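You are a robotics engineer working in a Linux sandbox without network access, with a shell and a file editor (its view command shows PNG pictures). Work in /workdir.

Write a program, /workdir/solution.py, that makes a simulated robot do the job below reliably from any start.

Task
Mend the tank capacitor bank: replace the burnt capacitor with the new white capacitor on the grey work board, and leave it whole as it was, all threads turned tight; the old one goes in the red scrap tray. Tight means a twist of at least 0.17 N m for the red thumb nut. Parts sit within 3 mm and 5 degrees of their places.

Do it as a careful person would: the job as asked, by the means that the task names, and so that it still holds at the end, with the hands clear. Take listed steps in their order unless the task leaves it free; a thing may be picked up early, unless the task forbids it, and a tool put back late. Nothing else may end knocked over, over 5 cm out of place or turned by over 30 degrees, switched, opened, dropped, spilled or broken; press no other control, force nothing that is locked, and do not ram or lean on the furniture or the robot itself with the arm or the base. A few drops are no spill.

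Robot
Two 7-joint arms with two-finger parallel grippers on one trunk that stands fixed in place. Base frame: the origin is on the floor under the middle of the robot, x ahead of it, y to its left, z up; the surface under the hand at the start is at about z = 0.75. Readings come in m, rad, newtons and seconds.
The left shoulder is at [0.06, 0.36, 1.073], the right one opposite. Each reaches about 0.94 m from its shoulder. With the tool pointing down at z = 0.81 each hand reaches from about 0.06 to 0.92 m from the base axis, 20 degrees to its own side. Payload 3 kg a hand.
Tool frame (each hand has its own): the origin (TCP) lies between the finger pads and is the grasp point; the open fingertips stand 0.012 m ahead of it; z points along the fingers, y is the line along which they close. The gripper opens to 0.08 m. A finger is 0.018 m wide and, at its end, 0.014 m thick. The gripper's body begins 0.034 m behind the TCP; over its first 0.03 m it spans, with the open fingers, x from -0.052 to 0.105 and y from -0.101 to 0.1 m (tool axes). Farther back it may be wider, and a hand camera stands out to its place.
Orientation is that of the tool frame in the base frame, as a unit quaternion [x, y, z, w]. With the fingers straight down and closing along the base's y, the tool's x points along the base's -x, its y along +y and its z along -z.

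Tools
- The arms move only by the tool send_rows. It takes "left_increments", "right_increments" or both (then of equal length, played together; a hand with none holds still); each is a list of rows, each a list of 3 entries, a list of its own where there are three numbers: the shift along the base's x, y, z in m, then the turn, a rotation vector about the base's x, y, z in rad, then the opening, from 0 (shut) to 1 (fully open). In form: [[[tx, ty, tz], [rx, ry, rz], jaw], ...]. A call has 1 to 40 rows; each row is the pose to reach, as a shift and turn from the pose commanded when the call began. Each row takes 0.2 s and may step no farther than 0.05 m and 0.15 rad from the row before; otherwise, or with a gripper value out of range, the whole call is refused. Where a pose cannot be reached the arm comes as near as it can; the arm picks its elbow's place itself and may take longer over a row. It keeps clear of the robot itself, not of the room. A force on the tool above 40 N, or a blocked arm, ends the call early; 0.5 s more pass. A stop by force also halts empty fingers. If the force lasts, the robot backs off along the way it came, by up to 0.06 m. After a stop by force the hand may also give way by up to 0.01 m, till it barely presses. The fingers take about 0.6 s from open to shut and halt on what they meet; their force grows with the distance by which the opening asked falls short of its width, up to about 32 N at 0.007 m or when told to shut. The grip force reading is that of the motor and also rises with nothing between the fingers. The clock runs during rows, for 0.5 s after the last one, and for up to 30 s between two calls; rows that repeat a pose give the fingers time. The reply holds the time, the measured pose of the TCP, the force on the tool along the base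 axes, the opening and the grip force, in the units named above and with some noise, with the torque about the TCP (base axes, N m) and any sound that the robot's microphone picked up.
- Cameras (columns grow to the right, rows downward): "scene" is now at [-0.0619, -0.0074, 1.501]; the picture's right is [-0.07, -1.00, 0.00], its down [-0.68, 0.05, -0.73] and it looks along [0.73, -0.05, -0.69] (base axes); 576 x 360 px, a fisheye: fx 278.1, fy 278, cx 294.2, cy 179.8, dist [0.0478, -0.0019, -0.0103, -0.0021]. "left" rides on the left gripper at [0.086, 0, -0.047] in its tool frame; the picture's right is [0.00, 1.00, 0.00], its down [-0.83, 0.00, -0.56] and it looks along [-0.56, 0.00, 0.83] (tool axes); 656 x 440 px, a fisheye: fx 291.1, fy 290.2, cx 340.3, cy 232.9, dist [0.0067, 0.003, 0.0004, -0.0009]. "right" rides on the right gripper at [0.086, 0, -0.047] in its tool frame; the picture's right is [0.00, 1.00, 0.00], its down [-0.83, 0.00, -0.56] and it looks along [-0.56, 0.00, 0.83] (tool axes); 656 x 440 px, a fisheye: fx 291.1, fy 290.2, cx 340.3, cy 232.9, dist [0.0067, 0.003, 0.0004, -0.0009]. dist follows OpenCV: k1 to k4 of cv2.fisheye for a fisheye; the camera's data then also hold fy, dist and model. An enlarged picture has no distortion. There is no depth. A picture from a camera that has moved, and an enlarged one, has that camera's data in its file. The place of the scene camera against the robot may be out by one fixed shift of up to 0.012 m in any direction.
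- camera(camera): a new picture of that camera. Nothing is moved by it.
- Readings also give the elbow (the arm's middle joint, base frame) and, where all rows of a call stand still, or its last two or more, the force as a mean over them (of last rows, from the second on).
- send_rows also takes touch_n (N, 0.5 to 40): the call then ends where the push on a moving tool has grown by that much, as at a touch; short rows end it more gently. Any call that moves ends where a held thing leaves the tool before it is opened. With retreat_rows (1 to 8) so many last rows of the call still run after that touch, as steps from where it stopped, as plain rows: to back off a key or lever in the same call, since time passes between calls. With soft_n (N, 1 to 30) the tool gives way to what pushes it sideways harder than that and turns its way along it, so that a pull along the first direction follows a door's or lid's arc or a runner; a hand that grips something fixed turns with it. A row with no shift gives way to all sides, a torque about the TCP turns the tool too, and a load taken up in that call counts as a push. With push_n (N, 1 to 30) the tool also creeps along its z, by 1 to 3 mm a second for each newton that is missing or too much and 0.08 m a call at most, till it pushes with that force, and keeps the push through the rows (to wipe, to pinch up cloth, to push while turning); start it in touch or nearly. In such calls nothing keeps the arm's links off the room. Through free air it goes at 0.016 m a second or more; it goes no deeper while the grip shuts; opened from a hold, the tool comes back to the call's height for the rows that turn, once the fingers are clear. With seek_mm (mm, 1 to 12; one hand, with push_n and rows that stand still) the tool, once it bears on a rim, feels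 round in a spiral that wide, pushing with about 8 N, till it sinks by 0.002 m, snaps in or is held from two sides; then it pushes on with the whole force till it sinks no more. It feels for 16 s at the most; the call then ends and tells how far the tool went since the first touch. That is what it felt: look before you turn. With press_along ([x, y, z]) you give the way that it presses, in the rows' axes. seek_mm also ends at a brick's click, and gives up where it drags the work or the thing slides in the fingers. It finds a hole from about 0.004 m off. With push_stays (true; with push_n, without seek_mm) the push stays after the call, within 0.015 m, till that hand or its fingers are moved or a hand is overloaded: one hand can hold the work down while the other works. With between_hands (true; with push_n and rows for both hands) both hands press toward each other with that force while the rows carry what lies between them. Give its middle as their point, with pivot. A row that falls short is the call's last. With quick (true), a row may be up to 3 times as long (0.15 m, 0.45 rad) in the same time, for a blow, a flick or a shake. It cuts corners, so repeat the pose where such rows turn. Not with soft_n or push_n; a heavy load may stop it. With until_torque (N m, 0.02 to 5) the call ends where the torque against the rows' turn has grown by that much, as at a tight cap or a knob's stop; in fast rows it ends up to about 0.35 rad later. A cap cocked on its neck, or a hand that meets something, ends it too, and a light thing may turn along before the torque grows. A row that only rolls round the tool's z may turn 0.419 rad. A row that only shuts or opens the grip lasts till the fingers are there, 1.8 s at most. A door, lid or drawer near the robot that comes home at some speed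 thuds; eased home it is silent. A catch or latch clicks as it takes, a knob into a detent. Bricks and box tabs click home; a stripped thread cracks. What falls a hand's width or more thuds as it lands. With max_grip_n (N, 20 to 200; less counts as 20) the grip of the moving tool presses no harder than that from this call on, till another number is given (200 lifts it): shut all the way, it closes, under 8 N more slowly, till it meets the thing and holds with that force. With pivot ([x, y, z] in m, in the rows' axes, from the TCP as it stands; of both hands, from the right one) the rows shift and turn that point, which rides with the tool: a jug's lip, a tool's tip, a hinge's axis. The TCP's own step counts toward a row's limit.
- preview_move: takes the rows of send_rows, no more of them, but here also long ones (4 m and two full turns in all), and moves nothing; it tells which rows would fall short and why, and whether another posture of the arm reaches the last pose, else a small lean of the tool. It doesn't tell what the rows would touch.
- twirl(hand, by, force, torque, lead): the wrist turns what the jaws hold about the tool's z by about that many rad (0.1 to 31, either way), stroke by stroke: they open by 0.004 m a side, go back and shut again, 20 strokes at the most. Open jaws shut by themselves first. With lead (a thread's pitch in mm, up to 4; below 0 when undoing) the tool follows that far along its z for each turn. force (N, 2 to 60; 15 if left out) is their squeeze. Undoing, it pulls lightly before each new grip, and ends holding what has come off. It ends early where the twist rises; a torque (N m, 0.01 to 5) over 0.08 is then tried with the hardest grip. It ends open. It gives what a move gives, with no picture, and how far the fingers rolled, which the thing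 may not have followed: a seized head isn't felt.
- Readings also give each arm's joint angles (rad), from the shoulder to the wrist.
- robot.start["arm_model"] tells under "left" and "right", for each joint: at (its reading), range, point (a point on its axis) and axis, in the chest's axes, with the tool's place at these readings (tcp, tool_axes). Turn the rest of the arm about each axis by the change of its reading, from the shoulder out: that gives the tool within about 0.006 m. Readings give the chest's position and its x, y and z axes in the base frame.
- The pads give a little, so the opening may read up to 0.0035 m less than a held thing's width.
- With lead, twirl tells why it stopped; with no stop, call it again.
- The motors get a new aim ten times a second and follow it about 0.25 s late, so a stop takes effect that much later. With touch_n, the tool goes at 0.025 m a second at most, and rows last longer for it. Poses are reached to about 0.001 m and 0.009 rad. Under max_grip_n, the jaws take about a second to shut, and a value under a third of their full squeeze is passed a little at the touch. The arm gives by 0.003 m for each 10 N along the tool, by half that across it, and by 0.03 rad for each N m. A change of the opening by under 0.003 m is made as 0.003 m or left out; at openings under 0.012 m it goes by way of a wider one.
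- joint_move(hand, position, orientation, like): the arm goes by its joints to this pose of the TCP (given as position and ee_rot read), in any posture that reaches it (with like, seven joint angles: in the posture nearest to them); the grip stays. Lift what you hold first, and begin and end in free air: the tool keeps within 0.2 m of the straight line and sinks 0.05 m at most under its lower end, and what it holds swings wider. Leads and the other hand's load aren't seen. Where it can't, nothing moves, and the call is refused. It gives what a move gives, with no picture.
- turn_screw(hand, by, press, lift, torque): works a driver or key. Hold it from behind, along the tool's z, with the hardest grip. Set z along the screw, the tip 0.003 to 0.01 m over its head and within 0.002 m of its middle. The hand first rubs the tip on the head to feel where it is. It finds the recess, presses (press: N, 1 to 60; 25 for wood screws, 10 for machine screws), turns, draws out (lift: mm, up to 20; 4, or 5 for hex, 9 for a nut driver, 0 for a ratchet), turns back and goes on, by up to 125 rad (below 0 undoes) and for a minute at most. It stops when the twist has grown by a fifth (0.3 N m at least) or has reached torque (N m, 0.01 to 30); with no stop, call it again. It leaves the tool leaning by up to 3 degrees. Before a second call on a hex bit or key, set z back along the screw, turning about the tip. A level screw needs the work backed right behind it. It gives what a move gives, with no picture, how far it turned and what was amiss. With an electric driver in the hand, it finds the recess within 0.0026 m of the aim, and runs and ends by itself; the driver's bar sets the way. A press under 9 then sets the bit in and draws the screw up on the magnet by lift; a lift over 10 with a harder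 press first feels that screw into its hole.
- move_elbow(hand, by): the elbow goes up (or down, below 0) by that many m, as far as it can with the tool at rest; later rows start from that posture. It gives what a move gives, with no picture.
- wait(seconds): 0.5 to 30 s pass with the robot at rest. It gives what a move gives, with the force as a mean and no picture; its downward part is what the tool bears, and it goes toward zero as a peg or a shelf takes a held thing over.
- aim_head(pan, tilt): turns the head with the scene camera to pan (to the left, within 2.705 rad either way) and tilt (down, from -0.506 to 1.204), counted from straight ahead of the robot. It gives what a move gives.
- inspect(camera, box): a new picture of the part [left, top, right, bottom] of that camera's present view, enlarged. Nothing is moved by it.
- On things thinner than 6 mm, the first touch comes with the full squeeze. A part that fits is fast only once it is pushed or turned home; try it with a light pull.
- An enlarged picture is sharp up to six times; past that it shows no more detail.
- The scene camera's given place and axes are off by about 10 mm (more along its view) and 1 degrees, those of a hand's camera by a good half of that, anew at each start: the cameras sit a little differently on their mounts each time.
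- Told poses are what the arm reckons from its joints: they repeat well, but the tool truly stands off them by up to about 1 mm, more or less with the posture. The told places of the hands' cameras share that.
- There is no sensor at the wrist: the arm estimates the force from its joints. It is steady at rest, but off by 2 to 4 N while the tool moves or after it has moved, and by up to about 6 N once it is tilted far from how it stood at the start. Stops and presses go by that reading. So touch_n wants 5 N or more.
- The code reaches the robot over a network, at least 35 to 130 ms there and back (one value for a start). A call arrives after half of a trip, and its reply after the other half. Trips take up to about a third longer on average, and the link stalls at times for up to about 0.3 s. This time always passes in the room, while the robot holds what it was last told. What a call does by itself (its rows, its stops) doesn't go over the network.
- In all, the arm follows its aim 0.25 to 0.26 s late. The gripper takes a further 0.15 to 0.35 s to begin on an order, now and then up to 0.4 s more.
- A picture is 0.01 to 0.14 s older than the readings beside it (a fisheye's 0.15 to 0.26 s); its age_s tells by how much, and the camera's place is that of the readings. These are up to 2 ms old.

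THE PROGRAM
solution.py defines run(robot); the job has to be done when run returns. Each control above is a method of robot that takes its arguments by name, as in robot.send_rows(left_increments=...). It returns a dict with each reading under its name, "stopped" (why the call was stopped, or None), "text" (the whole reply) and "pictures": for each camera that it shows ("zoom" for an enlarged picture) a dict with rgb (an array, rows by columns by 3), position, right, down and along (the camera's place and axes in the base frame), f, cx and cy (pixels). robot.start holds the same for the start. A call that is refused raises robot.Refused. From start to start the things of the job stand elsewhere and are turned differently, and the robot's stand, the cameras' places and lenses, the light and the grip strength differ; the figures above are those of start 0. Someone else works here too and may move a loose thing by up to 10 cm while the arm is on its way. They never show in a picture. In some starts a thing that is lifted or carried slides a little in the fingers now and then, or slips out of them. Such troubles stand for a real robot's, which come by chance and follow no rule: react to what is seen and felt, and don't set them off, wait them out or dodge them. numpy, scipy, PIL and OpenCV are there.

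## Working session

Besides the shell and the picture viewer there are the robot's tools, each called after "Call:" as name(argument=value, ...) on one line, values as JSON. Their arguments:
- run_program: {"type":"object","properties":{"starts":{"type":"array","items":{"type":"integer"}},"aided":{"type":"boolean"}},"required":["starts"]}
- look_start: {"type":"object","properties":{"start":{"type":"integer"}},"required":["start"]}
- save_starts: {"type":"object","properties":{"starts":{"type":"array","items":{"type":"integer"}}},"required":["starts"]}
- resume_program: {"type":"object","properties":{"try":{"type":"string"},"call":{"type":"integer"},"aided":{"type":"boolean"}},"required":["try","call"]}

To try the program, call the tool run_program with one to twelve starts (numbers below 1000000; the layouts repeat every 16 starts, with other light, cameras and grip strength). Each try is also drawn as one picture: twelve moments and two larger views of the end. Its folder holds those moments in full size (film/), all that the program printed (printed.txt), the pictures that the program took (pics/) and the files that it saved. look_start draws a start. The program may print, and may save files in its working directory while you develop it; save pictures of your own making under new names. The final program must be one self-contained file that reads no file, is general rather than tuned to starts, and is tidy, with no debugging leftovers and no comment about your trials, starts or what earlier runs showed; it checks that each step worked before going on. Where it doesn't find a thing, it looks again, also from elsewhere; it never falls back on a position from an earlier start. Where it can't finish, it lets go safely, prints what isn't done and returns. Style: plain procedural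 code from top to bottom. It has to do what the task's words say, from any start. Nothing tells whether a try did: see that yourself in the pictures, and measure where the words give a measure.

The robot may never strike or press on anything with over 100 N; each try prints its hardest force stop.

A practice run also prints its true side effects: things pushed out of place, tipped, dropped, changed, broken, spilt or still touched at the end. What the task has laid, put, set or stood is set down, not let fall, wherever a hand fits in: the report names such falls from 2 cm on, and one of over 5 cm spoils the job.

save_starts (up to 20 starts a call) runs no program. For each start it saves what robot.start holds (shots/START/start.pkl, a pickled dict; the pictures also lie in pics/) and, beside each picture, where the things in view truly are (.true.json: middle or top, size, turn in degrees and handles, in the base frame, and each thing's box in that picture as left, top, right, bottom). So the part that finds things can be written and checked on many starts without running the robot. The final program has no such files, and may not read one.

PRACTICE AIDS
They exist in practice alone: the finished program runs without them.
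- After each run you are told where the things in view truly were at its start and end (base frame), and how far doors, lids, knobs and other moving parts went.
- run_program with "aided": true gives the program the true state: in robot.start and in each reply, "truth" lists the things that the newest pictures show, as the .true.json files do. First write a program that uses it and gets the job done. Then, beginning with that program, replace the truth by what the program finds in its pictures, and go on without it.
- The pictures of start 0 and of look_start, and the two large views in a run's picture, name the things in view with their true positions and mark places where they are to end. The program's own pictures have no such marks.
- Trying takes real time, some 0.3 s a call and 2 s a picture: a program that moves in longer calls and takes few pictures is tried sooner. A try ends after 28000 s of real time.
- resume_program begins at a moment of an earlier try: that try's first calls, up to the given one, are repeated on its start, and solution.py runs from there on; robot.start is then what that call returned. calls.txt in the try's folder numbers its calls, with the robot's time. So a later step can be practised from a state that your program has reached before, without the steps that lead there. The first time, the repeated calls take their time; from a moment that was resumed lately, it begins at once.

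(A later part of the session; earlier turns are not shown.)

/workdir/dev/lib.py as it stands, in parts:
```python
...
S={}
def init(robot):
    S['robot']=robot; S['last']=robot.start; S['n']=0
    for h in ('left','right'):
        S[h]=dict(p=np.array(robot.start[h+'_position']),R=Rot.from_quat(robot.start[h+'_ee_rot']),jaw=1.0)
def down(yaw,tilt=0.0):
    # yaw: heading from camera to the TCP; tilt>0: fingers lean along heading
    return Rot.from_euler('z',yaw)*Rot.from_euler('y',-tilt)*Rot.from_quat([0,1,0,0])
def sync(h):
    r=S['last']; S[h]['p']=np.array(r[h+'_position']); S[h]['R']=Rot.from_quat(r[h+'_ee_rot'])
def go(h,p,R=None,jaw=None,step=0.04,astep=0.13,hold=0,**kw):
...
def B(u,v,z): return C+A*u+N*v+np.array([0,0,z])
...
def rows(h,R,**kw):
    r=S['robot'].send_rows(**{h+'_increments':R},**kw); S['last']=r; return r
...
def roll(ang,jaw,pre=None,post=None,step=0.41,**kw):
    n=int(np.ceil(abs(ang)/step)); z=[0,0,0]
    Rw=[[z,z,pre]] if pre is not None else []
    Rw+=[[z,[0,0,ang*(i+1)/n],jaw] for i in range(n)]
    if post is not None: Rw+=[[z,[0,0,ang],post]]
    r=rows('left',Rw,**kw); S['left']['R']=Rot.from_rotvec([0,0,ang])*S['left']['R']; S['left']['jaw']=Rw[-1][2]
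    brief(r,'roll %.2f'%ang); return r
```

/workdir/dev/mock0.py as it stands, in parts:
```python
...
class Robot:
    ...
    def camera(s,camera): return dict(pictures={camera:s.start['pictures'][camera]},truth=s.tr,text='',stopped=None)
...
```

View /workdir/m.png

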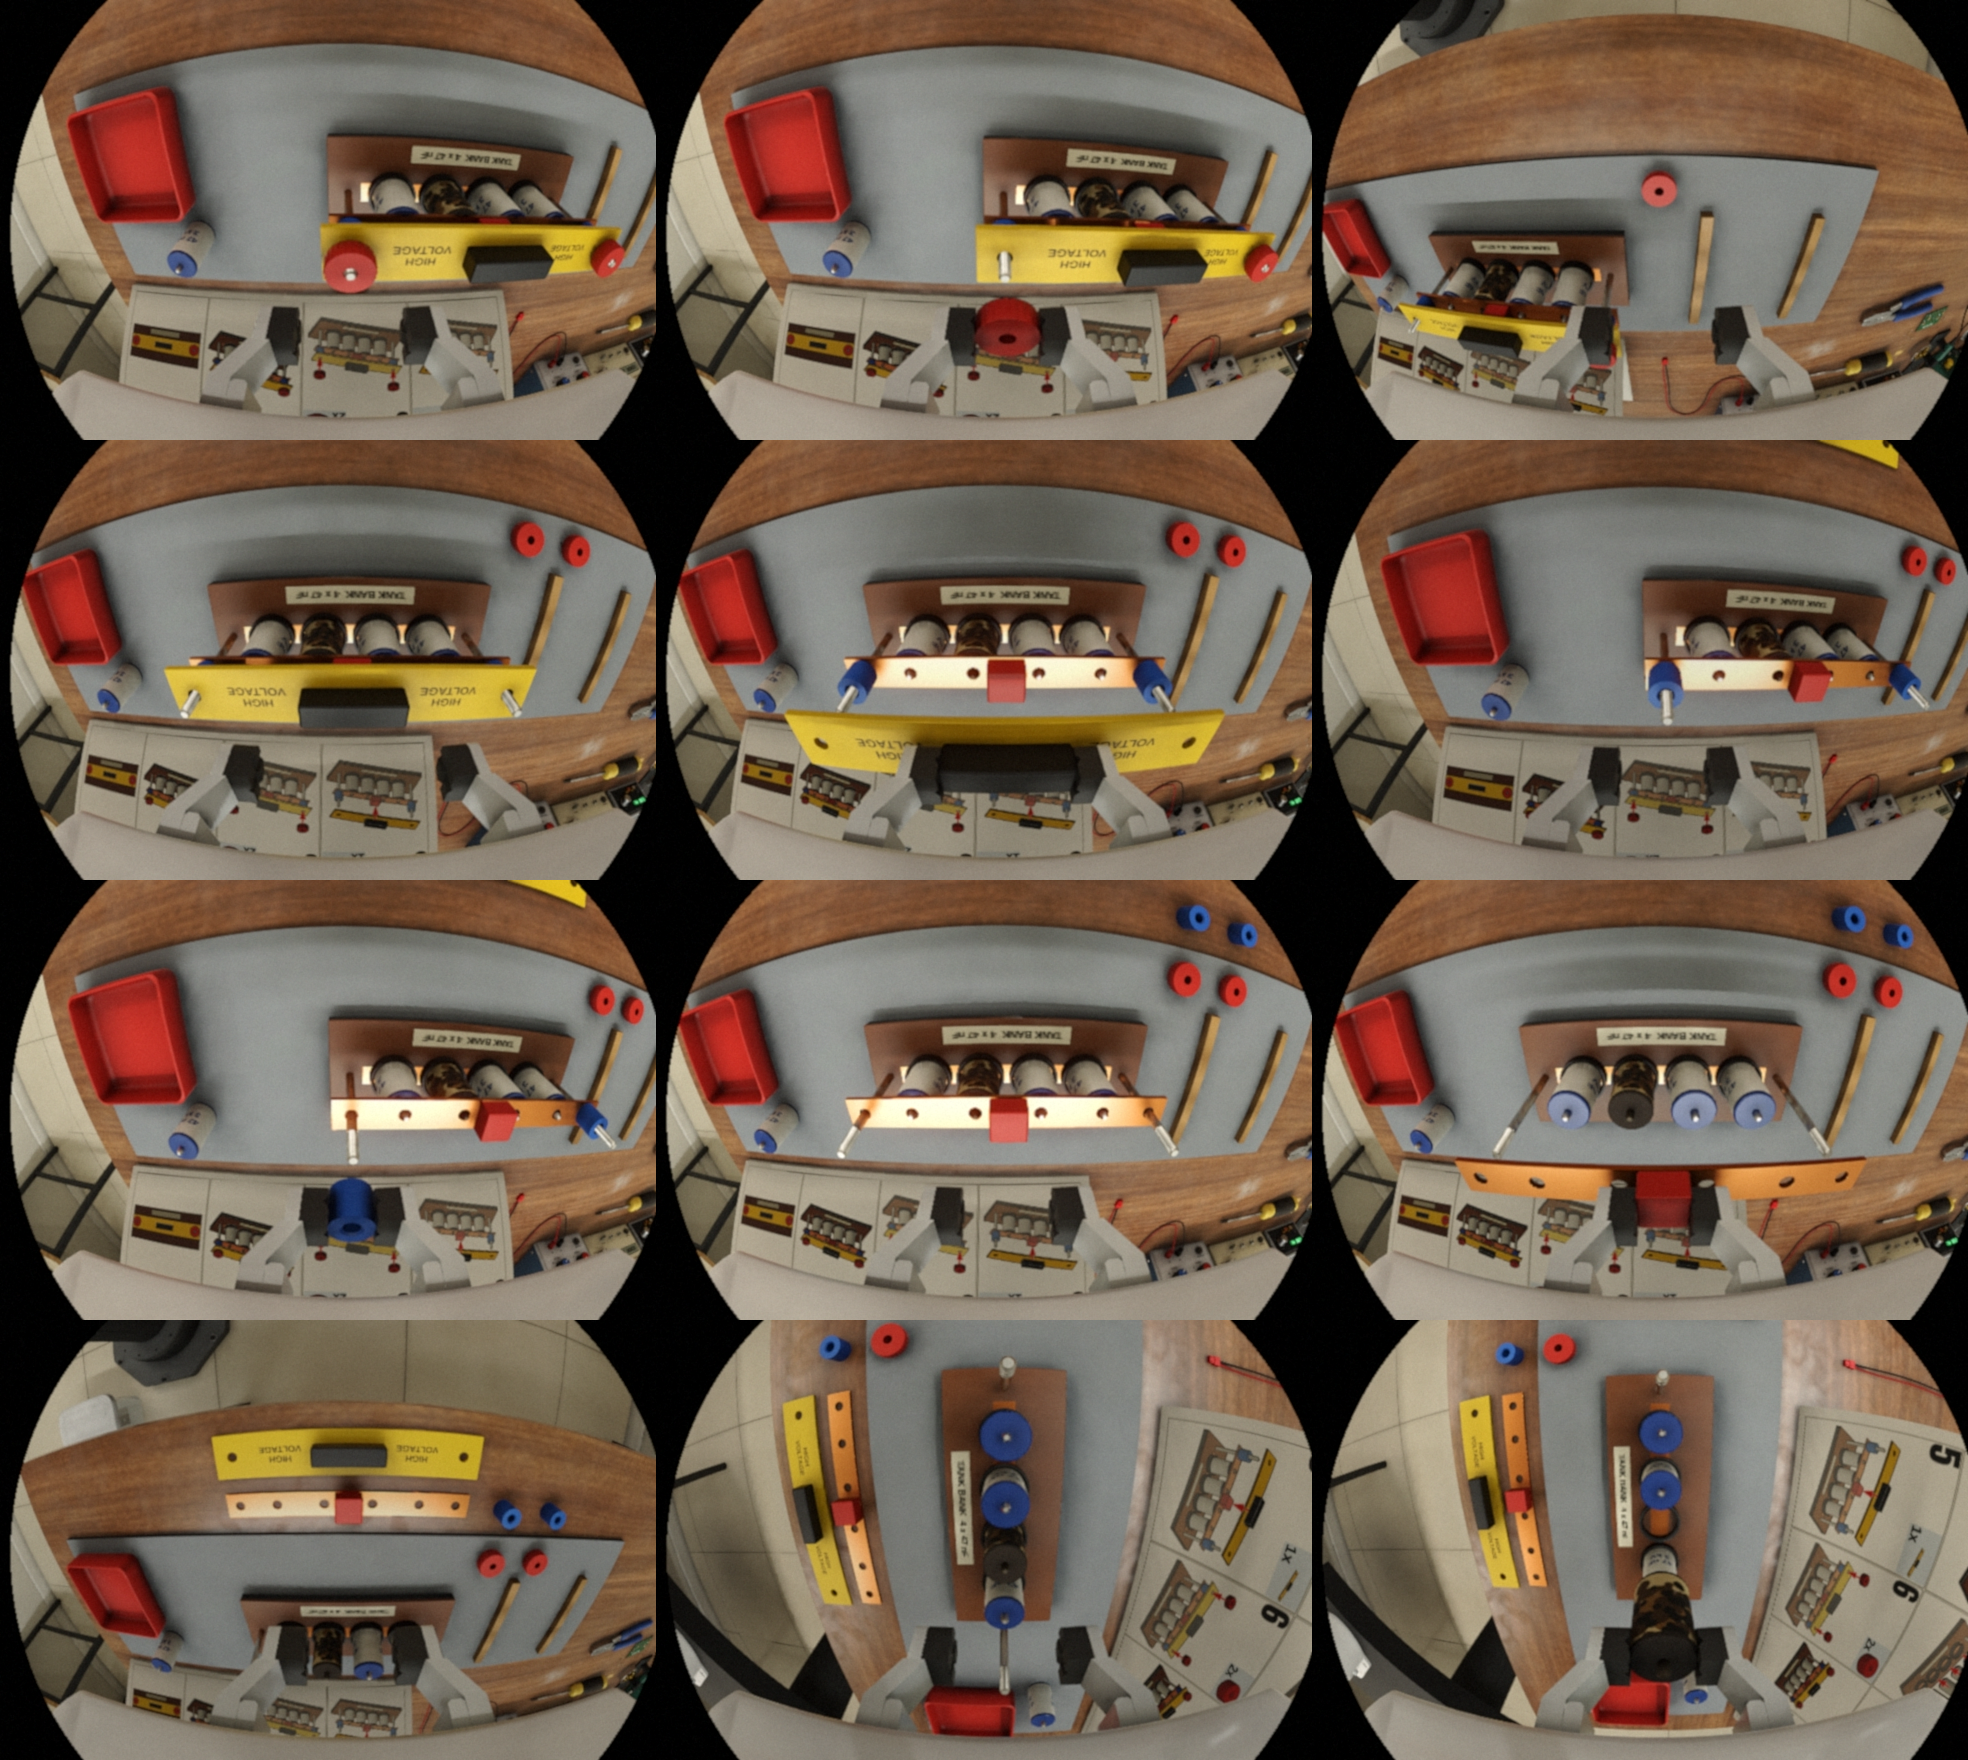

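```bash
cd /workdir; cat dev/lg2.py | head -30; grep -n "nut_stop" runs/007_start7/log.txt | cut -c1-60; awk '/p10[0-9]_nut_on/{f=1} f' runs/007_start7/log.txt | grep -v '^go' | grep -E '^(roll|SEE)' | python3 -c "
import sys,re
for l in sys.stdin:
    if l.startswith('roll'):
        m=re.match(r'(roll \S+) t (\S+) (\[.*?\]) F (\[.*?\]) T (\[.*?\]) o (\S+) (\S+) j (\[.*?\]) (.*)',l); 
        if m.group(1)!='roll 5.40': print(m.group(1),m.group(3).split(',')[2],m.group(4),m.group(5),m.group(8).split(',')[-1],m.group(9)[:20])
    else: print('  ',l.split()[1],[x.strip() for x in l.split(' ',2)[2].split(';') if 'nut' in x or 'bas' in x])
" | head -90
```

```text
import subprocess,sys,re
# only the unexpected
for s in sys.argv[2:]:
    print('==',s)
    o=subprocess.run(['python3','dev/lg.py',sys.argv[1]+s,'2','400'],capture_output=True,text=True).stdout
    for l in o.split('\n'):
        if not l: continue
        tag=l.split()[0]
        k=l.count(';')
        tilt=[int(x) for x in re.findall(r' t(\d+)(?:;|$)',l)]
        if not tag.startswith('p') or k>0 or (tilt and max(tilt)>2) or not re.search('held|prelay|laid|aim|_in|pull|nut_on|above|_tray|stroke',tag): print(l[:260])
459:SEE p110_nut_stop whicap [53.5, 0.8, 796.0] y-135.0 t0; 
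534:SEE p126_nut_stop whicap [53.5, 0.8, 796.0] y-135.0 t0; 
   p107_nut_on ['rednut [175.2, -78.4, 762.0] y97.0 t0', 'rednut [-84.4, 0.1, 853.0] y-128.0 t0', 'capbas [-0.2, -0.6, 806.0] y-135.0 t0']
roll -5.40  0.8604] [1.6, -0.8, 1.9] [-0.01, -0.26, -0.16]  -3.248] None []
   p108_nut_run ['rednut [175.2, -78.4, 762.0] y97.0 t0', 'rednut [-84.4, 0.1, 852.0] y-78.0 t0', 'capbas [-0.2, -0.6, 806.0] y-135.0 t0']
roll -5.40  0.858] [-1.3, 1.6, 1.2] [-0.18, -0.11, 0.01]  -3.25] None []
   p109_nut_run ['rednut [175.2, -78.4, 762.0] y97.0 t0', 'rednut [-84.4, 0.1, 851.0] y-28.0 t0', 'capbas [-0.2, -0.6, 806.0] y-135.0 t0']
roll -5.40  0.8579] [-3.5, 0.9, 1.2] [-0.02, -0.52, 0.1]  0.812] stopped in row 5 (le
   p110_nut_stop ['rednut [175.2, -78.4, 762.0] y97.0 t0', 'rednut [-84.4, 0.1, 851.0] y-87.0 t0', 'capbas [-0.2, -0.6, 806.0] y-135.0 t0']
roll -0.04  0.8579] [-3.2, 0.0, 1.2] [0.01, -0.52, 0.04]  0.777] None []
   p111_nut_more ['rednut [175.2, -78.4, 762.0] y97.0 t0', 'rednut [-85.1, -0.6, 851.0] y-89.0 t0', 'capbas [-0.2, -0.6, 806.0] y-135.0 t0']
roll -0.04  0.8579] [-3.2, -1.1, 1.5] [0.12, -0.45, 0.09]  0.742] None []
   p112_nut_more ['rednut [175.2, -78.4, 762.0] y97.0 t0', 'rednut [-85.1, -0.6, 851.0] y-91.0 t0', 'capbas [-0.2, -0.6, 806.0] y-135.0 t0']
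roll -0.04  0.8579] [-1.8, -1.2, 1.0] [0.16, -0.32, -0.02]  0.703] None []
   p113_nut_more ['rednut [175.2, -78.4, 762.0] y97.0 t0', 'rednut [-85.1, -0.6, 851.0] y-93.0 t0', 'capbas [-0.2, -0.6, 806.0] y-135.0 t0']
roll -0.04  0.8579] [-1.1, -0.6, 0.5] [0.1, -0.32, 0.03]  0.667] None []
   p114_nut_more ['rednut [175.2, -78.4, 762.0] y97.0 t0', 'rednut [-85.1, -0.6, 851.0] y-96.0 t0', 'capbas [-0.2, -0.6, 806.0] y-135.0 t0']
roll -0.04  0.8579] [-1.3, -1.1, 1.1] [0.2, -0.31, 0.04]  0.634] None []
   p115_nut_more ['rednut [175.2, -78.4, 762.0] y97.0 t0', 'rednut [-85.1, -0.6, 851.0] y-98.0 t0', 'capbas [-0.2, -0.6, 806.0] y-135.0 t0']
roll -0.04  0.8579] [-1.8, -1.3, 0.0] [0.17, -0.31, 0.13]  0.597] None []
   p116_nut_more ['rednut [175.2, -78.4, 762.0] y97.0 t0', 'rednut [-85.1, -0.6, 851.0] y-100.0 t0', 'capbas [-0.2, -0.6, 806.0] y-135.0 t0']
roll -0.85  0.8897] [-1.3, -0.3, 0.2] [0.01, -0.33, -0.04]  -0.206] None []
   p117_nut_done ['rednut [175.2, -78.4, 762.0] y97.0 t0', 'rednut [-85.1, -0.6, 851.0] y-100.0 t0', 'capbas [-0.2, -0.6, 806.0] y-135.0 t0']
   p118_nut2_over ['rednut [175.2, -78.4, 762.0] y97.0 t0', 'rednut [-85.1, -0.6, 851.0] y-100.0 t0', 'capbas [-0.2, -0.6, 806.0] y-135.0 t0']
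   p119_nut2_near ['rednut [175.2, -78.4, 762.0] y97.0 t0', 'rednut [-85.1, -0.6, 851.0] y-100.0 t0', 'capbas [-0.2, -0.6, 806.0] y-135.0 t0']
   p120_nut2_around ['rednut [175.2, -78.4, 762.0] y97.0 t0', 'rednut [-85.1, -0.6, 851.0] y-100.0 t0', 'capbas [-0.2, -0.6, 806.0] y-135.0 t0']
   p121_nut2_shut ['rednut [174.4, -79.1, 763.0] y97.0 t0', 'rednut [-85.1, -0.6, 851.0] y-100.0 t0', 'capbas [-0.2, -0.6, 806.0] y-135.0 t0']
   p122_nut2_held ['rednut [174.4, -79.1, 882.0] y97.0 t0', 'rednut [-85.1, -0.6, 851.0] y-100.0 t0', 'capbas [-0.2, -0.6, 806.0] y-135.0 t0']
roll 2.33  0.8907] [-0.7, 1.9, 1.4] [-0.27, -0.14, 0.27]  1.794] None []
   p123_nut_aim ['rednut [83.2, 0.8, 868.0] y-129.0 t0', 'rednut [-85.1, -0.6, 851.0] y-100.0 t0', 'capbas [-0.2, -0.6, 806.0] y-135.0 t0']
   p124_nut_on ['rednut [83.2, 0.8, 860.0] y-130.0 t0', 'rednut [-84.4, 0.1, 851.0] y-100.0 t0', 'capbas [-0.2, -0.6, 806.0] y-135.0 t0']
roll -5.40  0.8655] [-4.3, 2.0, 0.4] [0.0, -0.31, 0.07]  -3.41] None []
   p125_nut_run ['rednut [83.2, 0.8, 858.0] y-78.0 t0', 'rednut [-84.4, 0.1, 851.0] y-100.0 t0', 'capbas [-0.2, -0.6, 806.0] y-135.0 t0']
roll -5.40  0.865] [-1.2, -1.5, 0.4] [-0.06, 0.08, 0.12]  1.028] stopped in row 5 (le
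   p126_nut_stop ['rednut [83.9, 0.1, 853.0] y-125.0 t0', 'rednut [-84.4, 0.1, 851.0] y-100.0 t0', 'capbas [-0.2, -0.6, 806.0] y-135.0 t0']
roll -0.04  0.865] [-0.1, -1.0, 0.2] [-0.06, 0.17, 0.14]  0.99] None []
   p127_nut_more ['rednut [83.9, 0.1, 853.0] y-127.0 t0', 'rednut [-84.4, 0.1, 851.0] y-101.0 t0', 'capbas [-0.2, -0.6, 806.0] y-135.0 t0']
roll -0.04  0.865] [-0.2, -0.5, 0.8] [-0.06, 0.2, 0.2]  0.955] None []
   p128_nut_more ['rednut [83.9, 0.1, 853.0] y-129.0 t0', 'rednut [-84.4, 0.1, 851.0] y-101.0 t0', 'capbas [-0.2, -0.6, 806.0] y-135.0 t0']
roll -0.04  0.8649] [-0.9, 0.1, -0.1] [-0.05, 0.08, 0.28]  0.915] None []
   p129_nut_more ['rednut [83.9, 0.1, 853.0] y-131.0 t0', 'rednut [-84.4, 0.1, 851.0] y-101.0 t0', 'capbas [-0.2, -0.6, 806.0] y-135.0 t0']
roll -0.04  0.8649] [-1.3, 1.0, 0.6] [-0.16, 0.06, 0.13]  0.874] None []
   p130_nut_more ['rednut [83.9, 0.1, 853.0] y-134.0 t0', 'rednut [-84.4, 0.1, 851.0] y-101.0 t0', 'capbas [-0.2, -0.6, 806.0] y-135.0 t0']
roll -0.04  0.8649] [-2.0, 0.1, 0.6] [-0.07, -0.09, 0.08]  0.836] None []
   p131_nut_more ['rednut [83.9, 0.1, 853.0] y-136.0 t0', 'rednut [-84.4, 0.1, 851.0] y-101.0 t0', 'capbas [-0.2, -0.6, 806.0] y-135.0 t0']
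roll -0.04  0.8649] [-1.5, 0.1, 0.6] [0.03, -0.09, 0.05]  0.798] None []
   p132_nut_more ['rednut [83.9, 0.1, 853.0] y-138.0 t0', 'rednut [-84.4, 0.1, 851.0] y-101.0 t0', 'capbas [-0.2, -0.6, 806.0] y-135.0 t0']
roll -1.29  0.8899] [-1.3, -0.6, 0.7] [0.01, -0.14, 0.02]  -0.456] None []
   p133_nut_done ['rednut [83.9, 0.1, 853.0] y-138.0 t0', 'rednut [-84.4, 0.1, 851.0] y-101.0 t0', 'capbas [-0.2, -0.6, 806.0] y-135.0 t0']
   p134_end ['rednut [83.9, 0.1, 853.0] y-138.0 t0', 'rednut [-84.4, 0.1, 851.0] y-101.0 t0', 'capbas [-0.2, -0.6, 806.0] y-135.0 t0']
```

```bash
cd /workdir; python3 - <<'E'
import pickle
print({round(pickle.load(open(f'shots/{n}/start.pkl','rb'))['left_position'][0],4):n for n in range(16)})
E
cat > dev/e6.py <<'E'
import sys
def nutstate(P,tag):
    r=S['robot'].camera(camera='left')
    n=[t for t in r['truth'] if t['name']=='red thumb nut']; n=min(n,key=lambda t:np.linalg.norm(np.array(t['centre'])[:2]-P[:2])) if n else {}
    b=[t for t in r['truth'] if t['name'].endswith('base')]; b=b[0] if b else {}
    print('STATE',tag,n.get('centre'),n.get('yaw'),'base',b.get('centre'),b.get('yaw'),flush=True)
def at(p,z): return np.array([p[0],p[1],z])
def tz(n=3):
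    o=[]
    for i in range(n):
        r=S['robot'].wait(seconds=0.5); o.append(r['left_wrist_torque'][2])
    return o,r
def steps(d,n,P,tag,every=3):
    for i in range(n):
        r=rows('left',[[[0,0,0],[0,0,d],0.0]]); S['left']['R']=Rot.from_rotvec([0,0,d])*S['left']['R']
        o,w=tz(2); print('STEP',tag,i,'j7',w['left_joint angles'][6],'tz',r['left_wrist_torque'][2],o,'F',w['left_wrist_force'],r['stopped'],[l for l in (r['text']+w['text']).split('\n') if 'heard' in l],flush=True)
        if i%every==every-1: nutstate(P,tag)
def run(robot):
    init(robot); out=sys.stdout; sys.stdout=open('log.txt','w')
    idx=IDX[round(robot.start['left_position'][0],4)]
    T=[0.2,0.25,0.3,0.35,0.4,0.5,0.7,1.0][idx%8]
    go('right',[0.42,-0.36,1.1],step=0.05)
    for k,u in enumerate((-0.084,0.084)):
        P=B(u,0,0); go('left',at(P,0.90),down(-np.pi/4),0.5,step=0.05); nutstate(P,'begin')
        go('left',at(P,0.855),step=0.02); rows('left',[[[0,0,0],[0,0,0],0.0]]); S['left']['jaw']=0.0
        o,w=tz(6); print('BASE',o); print(w['text'])
        if k==0:
            steps(0.04,12,P,'undo'); roll(0.9,0.0); nutstate(P,'undone')
            steps(-0.15,6,P,'run'); steps(-0.04,15,P,'tighten')
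            roll(1.5,0.0); nutstate(P,'undone')
        else: roll(1.2,0.0); nutstate(P,'undone')
        r=robot.twirl(hand='left',by=4.0,torque=T,lead=1.0,force=20); S['last']=r; sync('left'); print('TWIRL',T,r['text']); nutstate(P,'twirled')
        rows('left',[[[0,0,0],[0,0,0],0.0]]); S['left']['jaw']=0.0
        if k==0: steps(-0.03,9,P,'more')
        else: steps(0.03,9,P,'undo2')
        rows('left',[[[0,0,0],[0,0,0],0.5]]); S['left']['jaw']=0.5
        go('left',at(P,0.90)); nutstate(P,'left')
        y=S['left']['R'].apply([-1,0,0]); y=np.arctan2(y[1],y[0]); print('yaw',y)
    sys.stdout.flush(); sys.stdout=out
E
python3 - <<'E' > /tmp/idx.py
import pickle
print('IDX=',{round(pickle.load(open(f'/workdir/shots/{n}/start.pkl','rb'))['left_position'][0],4):n for n in range(16)})
E
cat dev/lib.py /tmp/idx.py dev/e6.py > solution.py; python3 -m py_compile solution.py
```

```text
{0.5906: 0, 0.6043: 1, 0.5566: 2, 0.4986: 3, 0.4827: 4, 0.5699: 5, 0.4744: 6, 0.6215: 7, 0.571: 8, 0.5117: 9, 0.4768: 10, 0.6245: 11, 0.5977: 12, 0.5852: 13, 0.464: 14, 0.5166: 15}
```

Call:
run_program(starts=[0,1,2,3,4,5,6,7], aided=true)

```text
start 0: the program ran to its end; ended at 220 s after 209 calls; force stops 0; side effects: none; picture: runs/008_start0/film.png
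truly, at the start (base frame, m): white capacitor middle [0.802, 0.095, 0.796], turned -135.0 degrees; white capacitor middle [0.776, 0.069, 0.796], turned -135.0 degrees; white capacitor middle [0.697, 0.091, 0.782], turned -169.0 degrees; white capacitor middle [0.725, 0.018, 0.796], turned -135.0 degrees; copper bus bar middle [0.764, 0.057, 0.824], turned -135.0 degrees; blue spacer sleeve middle [0.823, 0.116, 0.828], turned -135.0 degrees; blue spacer sleeve middle [0.704, -0.003, 0.828], turned -135.0 degrees; yellow guard middle [0.764, 0.057, 0.846], turned -135.0 degrees; red thumb nut middle [0.823, 0.116, 0.847], turned -135.0 degrees; red thumb nut middle [0.704, -0.003, 0.847], turned -135.0 degrees; burnt capacitor middle [0.751, 0.044, 0.796], turned -135.0 degrees; red scrap tray top [0.641, -0.112, 0.76], turned -99.0 degrees; red scrap tray middle [0.641, -0.112, 0.77], turned -99.0 degrees; tank bank leaflet middle [0.827, -0.184, 0.883], turned -135.0 degrees
truly, at the end (base frame, m): white capacitor middle [0.802, 0.094, 0.796], turned -135.0 degrees; white capacitor middle [0.776, 0.069, 0.796], turned -135.0 degrees; white capacitor middle [0.697, 0.09, 0.782], turned -169.0 degrees; white capacitor middle [0.725, 0.018, 0.796], turned -135.0 degrees; copper bus bar middle [0.763, 0.056, 0.824], turned -135.0 degrees; blue spacer sleeve middle [0.704, -0.003, 0.827], turned -135.0 degrees; yellow guard middle [0.764, 0.056, 0.846], turned -135.0 degrees; red thumb nut middle [0.823, 0.116, 0.847], turned -87.0 degrees; red thumb nut middle [0.704, -0.003, 0.847], turned 126.0 degrees; burnt capacitor middle [0.751, 0.044, 0.796], turned -135.0 degrees; red scrap tray top [0.641, -0.112, 0.76], turned -99.0 degrees; capacitor bank base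 middle [0.764, 0.056, 0.806], turned -135.0 degrees; grey work board middle [0.764, 0.057, 0.758], turned -135.0 degrees; supply lead plug middle [0.98, 0.031, 0.753], turned -135.0 degrees; tank bank leaflet middle [0.827, -0.184, 0.883], turned -135.0 degrees; red scrap tray middle [0.641, -0.112, 0.77], turned -99.0 degrees

start 1: the program ran to its end; ended at 218 s after 209 calls; force stops 0; side effects: none; picture: runs/008_start1/film.png
truly, at the start (base frame, m): white capacitor middle [0.802, 0.095, 0.796], turned -135.0 degrees; white capacitor middle [0.776, 0.069, 0.796], turned -135.0 degrees; white capacitor middle [0.83, 0.013, 0.782], turned -85.0 degrees; white capacitor middle [0.725, 0.018, 0.796], turned -135.0 degrees; copper bus bar middle [0.764, 0.057, 0.824], turned -135.0 degrees; blue spacer sleeve middle [0.823, 0.116, 0.828], turned -135.0 degrees; blue spacer sleeve middle [0.704, -0.003, 0.828], turned -135.0 degrees; yellow guard middle [0.764, 0.057, 0.846], turned -135.0 degrees; red thumb nut middle [0.823, 0.116, 0.847], turned -135.0 degrees; red thumb nut middle [0.704, -0.003, 0.847], turned -135.0 degrees; burnt capacitor middle [0.751, 0.044, 0.796], turned -135.0 degrees; red scrap tray top [0.559, -0.099, 0.76], turned -135.0 degrees; red scrap tray middle [0.559, -0.099, 0.77], turned -135.0 degrees; tank bank leaflet middle [0.83, -0.187, 0.883], turned -136.0 degrees; capacitor bank base middle [0.764, 0.057, 0.806], turned -135.0 degrees; grey work board middle [0.764, 0.057, 0.758], turned -135.0 degrees
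truly, at the end (base frame, m): white capacitor middle [0.802, 0.095, 0.796], turned -135.0 degrees; white capacitor middle [0.776, 0.069, 0.796], turned -135.0 degrees; white capacitor middle [0.83, 0.013, 0.782], turned -85.0 degrees; white capacitor middle [0.725, 0.018, 0.796], turned -135.0 degrees; copper bus bar middle [0.764, 0.057, 0.824], turned -135.0 degrees; blue spacer sleeve middle [0.705, -0.003, 0.827], turned -135.0 degrees; yellow guard middle [0.764, 0.056, 0.846], turned -135.0 degrees; red thumb nut middle [0.823, 0.116, 0.847], turned -96.0 degrees; red thumb nut middle [0.704, -0.003, 0.847], turned 116.0 degrees; burnt capacitor middle [0.751, 0.044, 0.796], turned -135.0 degrees; red scrap tray top [0.559, -0.099, 0.76], turned -135.0 degrees; capacitor bank base middle [0.764, 0.057, 0.806], turned -135.0 degrees; grey work board middle [0.764, 0.057, 0.758], turned -135.0 degrees; supply lead plug middle [0.98, 0.031, 0.753], turned -135.0 degrees; tank bank leaflet middle [0.83, -0.187, 0.883], turned -136.0 degrees; black supply lead middle [1.103, -0.01, 0.752]

start 2: the program ran to its end; ended at 221 s after 209 calls; force stops 0; side effects: none; picture: runs/008_start2/film.png
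truly, at the start (base frame, m): white capacitor middle [0.802, 0.095, 0.796], turned -135.0 degrees; white capacitor middle [0.776, 0.069, 0.796], turned -135.0 degrees; white capacitor middle [0.667, -0.073, 0.782], turned 123.0 degrees; white capacitor middle [0.725, 0.019, 0.796], turned -135.0 degrees; copper bus bar middle [0.764, 0.057, 0.824], turned -135.0 degrees; blue spacer sleeve middle [0.704, -0.003, 0.828], turned -135.0 degrees; yellow guard middle [0.764, 0.057, 0.846], turned -135.0 degrees; red thumb nut middle [0.823, 0.116, 0.847], turned -135.0 degrees; red thumb nut middle [0.704, -0.003, 0.847], turned -135.0 degrees; burnt capacitor middle [0.751, 0.044, 0.796], turned -135.0 degrees; red scrap tray top [0.559, -0.099, 0.76], turned -135.0 degrees; red scrap tray middle [0.559, -0.099, 0.77], turned -135.0 degrees; tank bank leaflet middle [0.827, -0.183, 0.883], turned -135.0 degrees
truly, at the end (base frame, m): white capacitor middle [0.802, 0.095, 0.796], turned -135.0 degrees; white capacitor middle [0.777, 0.069, 0.796], turned -135.0 degrees; white capacitor middle [0.667, -0.073, 0.782], turned 123.0 degrees; white capacitor middle [0.726, 0.018, 0.796], turned -135.0 degrees; copper bus bar middle [0.764, 0.056, 0.824], turned -135.0 degrees; blue spacer sleeve middle [0.705, -0.004, 0.827], turned -134.0 degrees; yellow guard middle [0.764, 0.056, 0.846], turned -134.0 degrees; red thumb nut middle [0.823, 0.116, 0.847], turned -113.0 degrees; red thumb nut middle [0.705, -0.003, 0.847], turned 121.0 degrees; burnt capacitor middle [0.751, 0.044, 0.796], turned -135.0 degrees; red scrap tray top [0.559, -0.099, 0.76], turned -135.0 degrees; capacitor bank base middle [0.764, 0.057, 0.806], turned -135.0 degrees; grey work board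 middle [0.764, 0.057, 0.758], turned -135.0 degrees; supply lead plug middle [0.98, 0.032, 0.753], turned -135.0 degrees; tank bank leaflet middle [0.827, -0.183, 0.883], turned -135.0 degrees; black supply lead middle [1.103, -0.01, 0.752]

start 3: the program ran to its end; ended at 206 s after 209 calls; force stops 0; side effects: none; picture: runs/008_start3/film.png
truly, at the start (base frame, m): white capacitor middle [0.802, 0.095, 0.796], turned -135.0 degrees; white capacitor middle [0.776, 0.069, 0.796], turned -135.0 degrees; white capacitor middle [0.645, -0.123, 0.782], turned 136.0 degrees; white capacitor middle [0.725, 0.019, 0.796], turned -135.0 degrees; copper bus bar middle [0.764, 0.057, 0.824], turned -135.0 degrees; blue spacer sleeve middle [0.704, -0.003, 0.828], turned -135.0 degrees; yellow guard middle [0.764, 0.057, 0.846], turned -135.0 degrees; red thumb nut middle [0.823, 0.116, 0.847], turned -135.0 degrees; red thumb nut middle [0.704, -0.003, 0.847], turned -135.0 degrees; burnt capacitor middle [0.751, 0.044, 0.796], turned -135.0 degrees; red scrap tray top [0.559, -0.099, 0.76], turned -135.0 degrees; red scrap tray middle [0.559, -0.099, 0.77], turned -135.0 degrees; tank bank leaflet middle [0.827, -0.183, 0.883], turned -135.0 degrees; capacitor bank base middle [0.764, 0.057, 0.806], turned -135.0 degrees; grey work board middle [0.764, 0.057, 0.758], turned -135.0 degrees
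truly, at the end (base frame, m): white capacitor middle [0.802, 0.095, 0.796], turned -135.0 degrees; white capacitor middle [0.776, 0.069, 0.796], turned -135.0 degrees; white capacitor middle [0.645, -0.123, 0.782], turned 136.0 degrees; white capacitor middle [0.725, 0.018, 0.796], turned -135.0 degrees; copper bus bar middle [0.764, 0.056, 0.824], turned -135.0 degrees; blue spacer sleeve middle [0.705, -0.003, 0.827], turned -135.0 degrees; yellow guard middle [0.764, 0.056, 0.846], turned -135.0 degrees; red thumb nut middle [0.823, 0.116, 0.847], turned -105.0 degrees; red thumb nut middle [0.704, -0.003, 0.847], turned 117.0 degrees; burnt capacitor middle [0.751, 0.044, 0.796], turned -135.0 degrees; red scrap tray top [0.559, -0.099, 0.76], turned -135.0 degrees; capacitor bank base middle [0.763, 0.057, 0.806], turned -135.0 degrees; grey work board middle [0.764, 0.057, 0.758], turned -135.0 degrees; supply lead plug middle [0.98, 0.032, 0.753], turned -135.0 degrees; tank bank leaflet middle [0.827, -0.183, 0.883], turned -135.0 degrees; black supply lead middle [1.103, -0.01, 0.752]

start 4: the program ran to its end; ended at 226 s after 209 calls; force stops 0; side effects: none; picture: runs/008_start4/film.png
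truly, at the start (base frame, m): white capacitor middle [0.802, 0.095, 0.796], turned -135.0 degrees; white capacitor middle [0.776, 0.069, 0.796], turned -135.0 degrees; white capacitor middle [0.75, 0.164, 0.782], turned -9.0 degrees; white capacitor middle [0.725, 0.019, 0.796], turned -135.0 degrees; copper bus bar middle [0.764, 0.057, 0.824], turned -135.0 degrees; blue spacer sleeve middle [0.823, 0.116, 0.828], turned -135.0 degrees; blue spacer sleeve middle [0.704, -0.003, 0.828], turned -135.0 degrees; yellow guard middle [0.764, 0.057, 0.846], turned -135.0 degrees; red thumb nut middle [0.823, 0.116, 0.847], turned -135.0 degrees; red thumb nut middle [0.704, -0.003, 0.847], turned -135.0 degrees; burnt capacitor middle [0.751, 0.044, 0.796], turned -135.0 degrees; red scrap tray top [0.61, -0.146, 0.76], turned 115.0 degrees; red scrap tray middle [0.61, -0.146, 0.77], turned 115.0 degrees; tank bank leaflet middle [0.827, -0.183, 0.883], turned -135.0 degrees; capacitor bank base middle [0.764, 0.057, 0.806], turned -135.0 degrees; gate transformer board middle [0.838, -0.444, 0.764], turned 40.0 degrees
truly, at the end (base frame, m): white capacitor middle [0.802, 0.095, 0.796], turned -135.0 degrees; white capacitor middle [0.776, 0.069, 0.796], turned -135.0 degrees; white capacitor middle [0.749, 0.164, 0.782], turned -9.0 degrees; white capacitor middle [0.725, 0.018, 0.796], turned -135.0 degrees; copper bus bar middle [0.763, 0.056, 0.824], turned -135.0 degrees; blue spacer sleeve middle [0.704, -0.003, 0.827], turned -135.0 degrees; yellow guard middle [0.763, 0.056, 0.846], turned -135.0 degrees; red thumb nut middle [0.823, 0.116, 0.847], turned -112.0 degrees; red thumb nut middle [0.704, -0.003, 0.847], turned 117.0 degrees; burnt capacitor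 middle [0.75, 0.044, 0.796], turned -135.0 degrees; red scrap tray top [0.61, -0.146, 0.76], turned 115.0 degrees; capacitor bank base middle [0.763, 0.057, 0.806], turned -135.0 degrees; grey work board middle [0.764, 0.056, 0.758], turned -135.0 degrees; supply lead plug middle [0.98, 0.032, 0.753], turned -135.0 degrees; tank bank leaflet middle [0.827, -0.183, 0.883], turned -135.0 degrees; black supply lead middle [1.103, -0.01, 0.752]

start 5: the program ran to its end; ended at 221 s after 209 calls; force stops 0; side effects: none; picture: runs/008_start5/film.png
truly, at the start (base frame, m): white capacitor middle [0.802, 0.095, 0.796], turned -135.0 degrees; white capacitor middle [0.776, 0.069, 0.796], turned -135.0 degrees; white capacitor middle [0.642, -0.158, 0.782], turned -144.0 degrees; white capacitor middle [0.725, 0.019, 0.796], turned -135.0 degrees; copper bus bar middle [0.764, 0.057, 0.824], turned -135.0 degrees; blue spacer sleeve middle [0.704, -0.003, 0.828], turned -135.0 degrees; yellow guard middle [0.764, 0.057, 0.846], turned -135.0 degrees; red thumb nut middle [0.823, 0.116, 0.847], turned -135.0 degrees; red thumb nut middle [0.704, -0.003, 0.847], turned -135.0 degrees; burnt capacitor middle [0.751, 0.044, 0.796], turned -135.0 degrees; red scrap tray top [0.595, -0.047, 0.76], turned -110.0 degrees; red scrap tray middle [0.595, -0.047, 0.77], turned -110.0 degrees; tank bank leaflet middle [0.82, -0.196, 0.883], turned -136.0 degrees; capacitor bank base middle [0.764, 0.057, 0.806], turned -135.0 degrees; grey work board middle [0.764, 0.057, 0.758], turned -135.0 degrees
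truly, at the end (base frame, m): white capacitor middle [0.802, 0.095, 0.796], turned -135.0 degrees; white capacitor middle [0.776, 0.069, 0.796], turned -135.0 degrees; white capacitor middle [0.642, -0.158, 0.782], turned -144.0 degrees; white capacitor middle [0.726, 0.018, 0.796], turned -135.0 degrees; copper bus bar middle [0.764, 0.056, 0.824], turned -135.0 degrees; blue spacer sleeve middle [0.823, 0.116, 0.828], turned -135.0 degrees; blue spacer sleeve middle [0.705, -0.004, 0.827], turned -134.0 degrees; yellow guard middle [0.764, 0.056, 0.846], turned -134.0 degrees; red thumb nut middle [0.823, 0.116, 0.847], turned -113.0 degrees; red thumb nut middle [0.705, -0.003, 0.847], turned 133.0 degrees; burnt capacitor middle [0.751, 0.044, 0.796], turned -135.0 degrees; red scrap tray top [0.595, -0.047, 0.76], turned -110.0 degrees; capacitor bank base middle [0.764, 0.057, 0.806], turned -135.0 degrees; grey work board middle [0.764, 0.057, 0.758], turned -135.0 degrees; supply lead plug middle [0.98, 0.032, 0.753], turned -135.0 degrees; red scrap tray middle [0.595, -0.047, 0.77], turned -110.0 degrees

start 6: the program ran to its end; ended at 220 s after 209 calls; force stops 0; side effects: none; picture: runs/008_start6/film.png
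truly, at the start (base frame, m): white capacitor middle [0.802, 0.095, 0.796], turned -135.0 degrees; white capacitor middle [0.776, 0.069, 0.796], turned -135.0 degrees; white capacitor middle [0.6, -0.025, 0.782], turned -9.0 degrees; white capacitor middle [0.725, 0.018, 0.796], turned -135.0 degrees; copper bus bar middle [0.764, 0.057, 0.824], turned -135.0 degrees; blue spacer sleeve middle [0.823, 0.116, 0.828], turned -135.0 degrees; blue spacer sleeve middle [0.704, -0.003, 0.828], turned -135.0 degrees; yellow guard middle [0.764, 0.057, 0.846], turned -135.0 degrees; red thumb nut middle [0.823, 0.116, 0.847], turned -135.0 degrees; red thumb nut middle [0.704, -0.003, 0.847], turned -135.0 degrees; burnt capacitor middle [0.751, 0.044, 0.796], turned -135.0 degrees; red scrap tray top [0.559, -0.099, 0.76], turned -135.0 degrees; red scrap tray middle [0.559, -0.099, 0.77], turned -135.0 degrees; tank bank leaflet middle [0.841, -0.166, 0.883], turned -135.0 degrees; capacitor bank base middle [0.764, 0.057, 0.806], turned -135.0 degrees
truly, at the end (base frame, m): white capacitor middle [0.801, 0.095, 0.796], turned -135.0 degrees; white capacitor middle [0.776, 0.069, 0.796], turned -134.0 degrees; white capacitor middle [0.6, -0.025, 0.782], turned -9.0 degrees; white capacitor middle [0.725, 0.018, 0.796], turned -134.0 degrees; copper bus bar middle [0.763, 0.056, 0.824], turned -134.0 degrees; blue spacer sleeve middle [0.822, 0.117, 0.828], turned -134.0 degrees; blue spacer sleeve middle [0.705, -0.003, 0.827], turned -134.0 degrees; yellow guard middle [0.763, 0.056, 0.846], turned -134.0 degrees; red thumb nut middle [0.822, 0.116, 0.847], turned -118.0 degrees; red thumb nut middle [0.704, -0.003, 0.847], turned 111.0 degrees; burnt capacitor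 middle [0.751, 0.044, 0.796], turned -134.0 degrees; red scrap tray top [0.559, -0.099, 0.76], turned -135.0 degrees; capacitor bank base middle [0.763, 0.057, 0.806], turned -135.0 degrees; grey work board middle [0.764, 0.056, 0.758], turned -135.0 degrees; supply lead plug middle [0.98, 0.031, 0.753], turned -135.0 degrees; tank bank leaflet middle [0.841, -0.166, 0.883], turned -135.0 degrees

start 7: the program ran to its end; ended at 204 s after 209 calls; force stops 0; side effects: none; picture: runs/008_start7/film.png
truly, at the start (base frame, m): white capacitor middle [0.802, 0.095, 0.796], turned -135.0 degrees; white capacitor middle [0.776, 0.069, 0.796], turned -135.0 degrees; white capacitor middle [0.641, -0.027, 0.782], turned 0.0 degrees; white capacitor middle [0.725, 0.019, 0.796], turned -135.0 degrees; copper bus bar middle [0.764, 0.057, 0.824], turned -135.0 degrees; blue spacer sleeve middle [0.823, 0.116, 0.828], turned -135.0 degrees; blue spacer sleeve middle [0.704, -0.003, 0.828], turned -135.0 degrees; yellow guard middle [0.764, 0.057, 0.846], turned -135.0 degrees; red thumb nut middle [0.823, 0.116, 0.847], turned -135.0 degrees; red thumb nut middle [0.704, -0.003, 0.847], turned -135.0 degrees; burnt capacitor middle [0.751, 0.044, 0.796], turned -135.0 degrees; red scrap tray top [0.559, -0.099, 0.76], turned -135.0 degrees; red scrap tray middle [0.559, -0.099, 0.77], turned -135.0 degrees; tank bank leaflet middle [0.816, -0.204, 0.883], turned -135.0 degrees; capacitor bank base middle [0.764, 0.057, 0.806], turned -135.0 degrees; grey work board middle [0.764, 0.057, 0.758], turned -135.0 degrees
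truly, at the end (base frame, m): white capacitor middle [0.802, 0.095, 0.796], turned -135.0 degrees; white capacitor middle [0.776, 0.069, 0.796], turned -135.0 degrees; white capacitor middle [0.641, -0.027, 0.782], turned 0.0 degrees; white capacitor middle [0.725, 0.019, 0.796], turned -135.0 degrees; copper bus bar middle [0.763, 0.057, 0.824], turned -135.0 degrees; blue spacer sleeve middle [0.704, -0.003, 0.827], turned -135.0 degrees; yellow guard middle [0.764, 0.056, 0.846], turned -135.0 degrees; red thumb nut middle [0.823, 0.116, 0.847], turned -114.0 degrees; red thumb nut middle [0.704, -0.002, 0.847], turned 124.0 degrees; burnt capacitor middle [0.751, 0.044, 0.796], turned -135.0 degrees; red scrap tray top [0.559, -0.099, 0.76], turned -135.0 degrees; capacitor bank base middle [0.763, 0.057, 0.806], turned -135.0 degrees; grey work board middle [0.764, 0.057, 0.758], turned -135.0 degrees; supply lead plug middle [0.98, 0.032, 0.753], turned -135.0 degrees; tank bank leaflet middle [0.816, -0.204, 0.883], turned -135.0 degrees; black supply lead middle [1.103, -0.01, 0.752]
truly, parts that move: bench supply voltage knob turns from 0 (shut) to 270 (open) degrees: 0 at the start, 0 to 0 on the way, 0 at the end
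```

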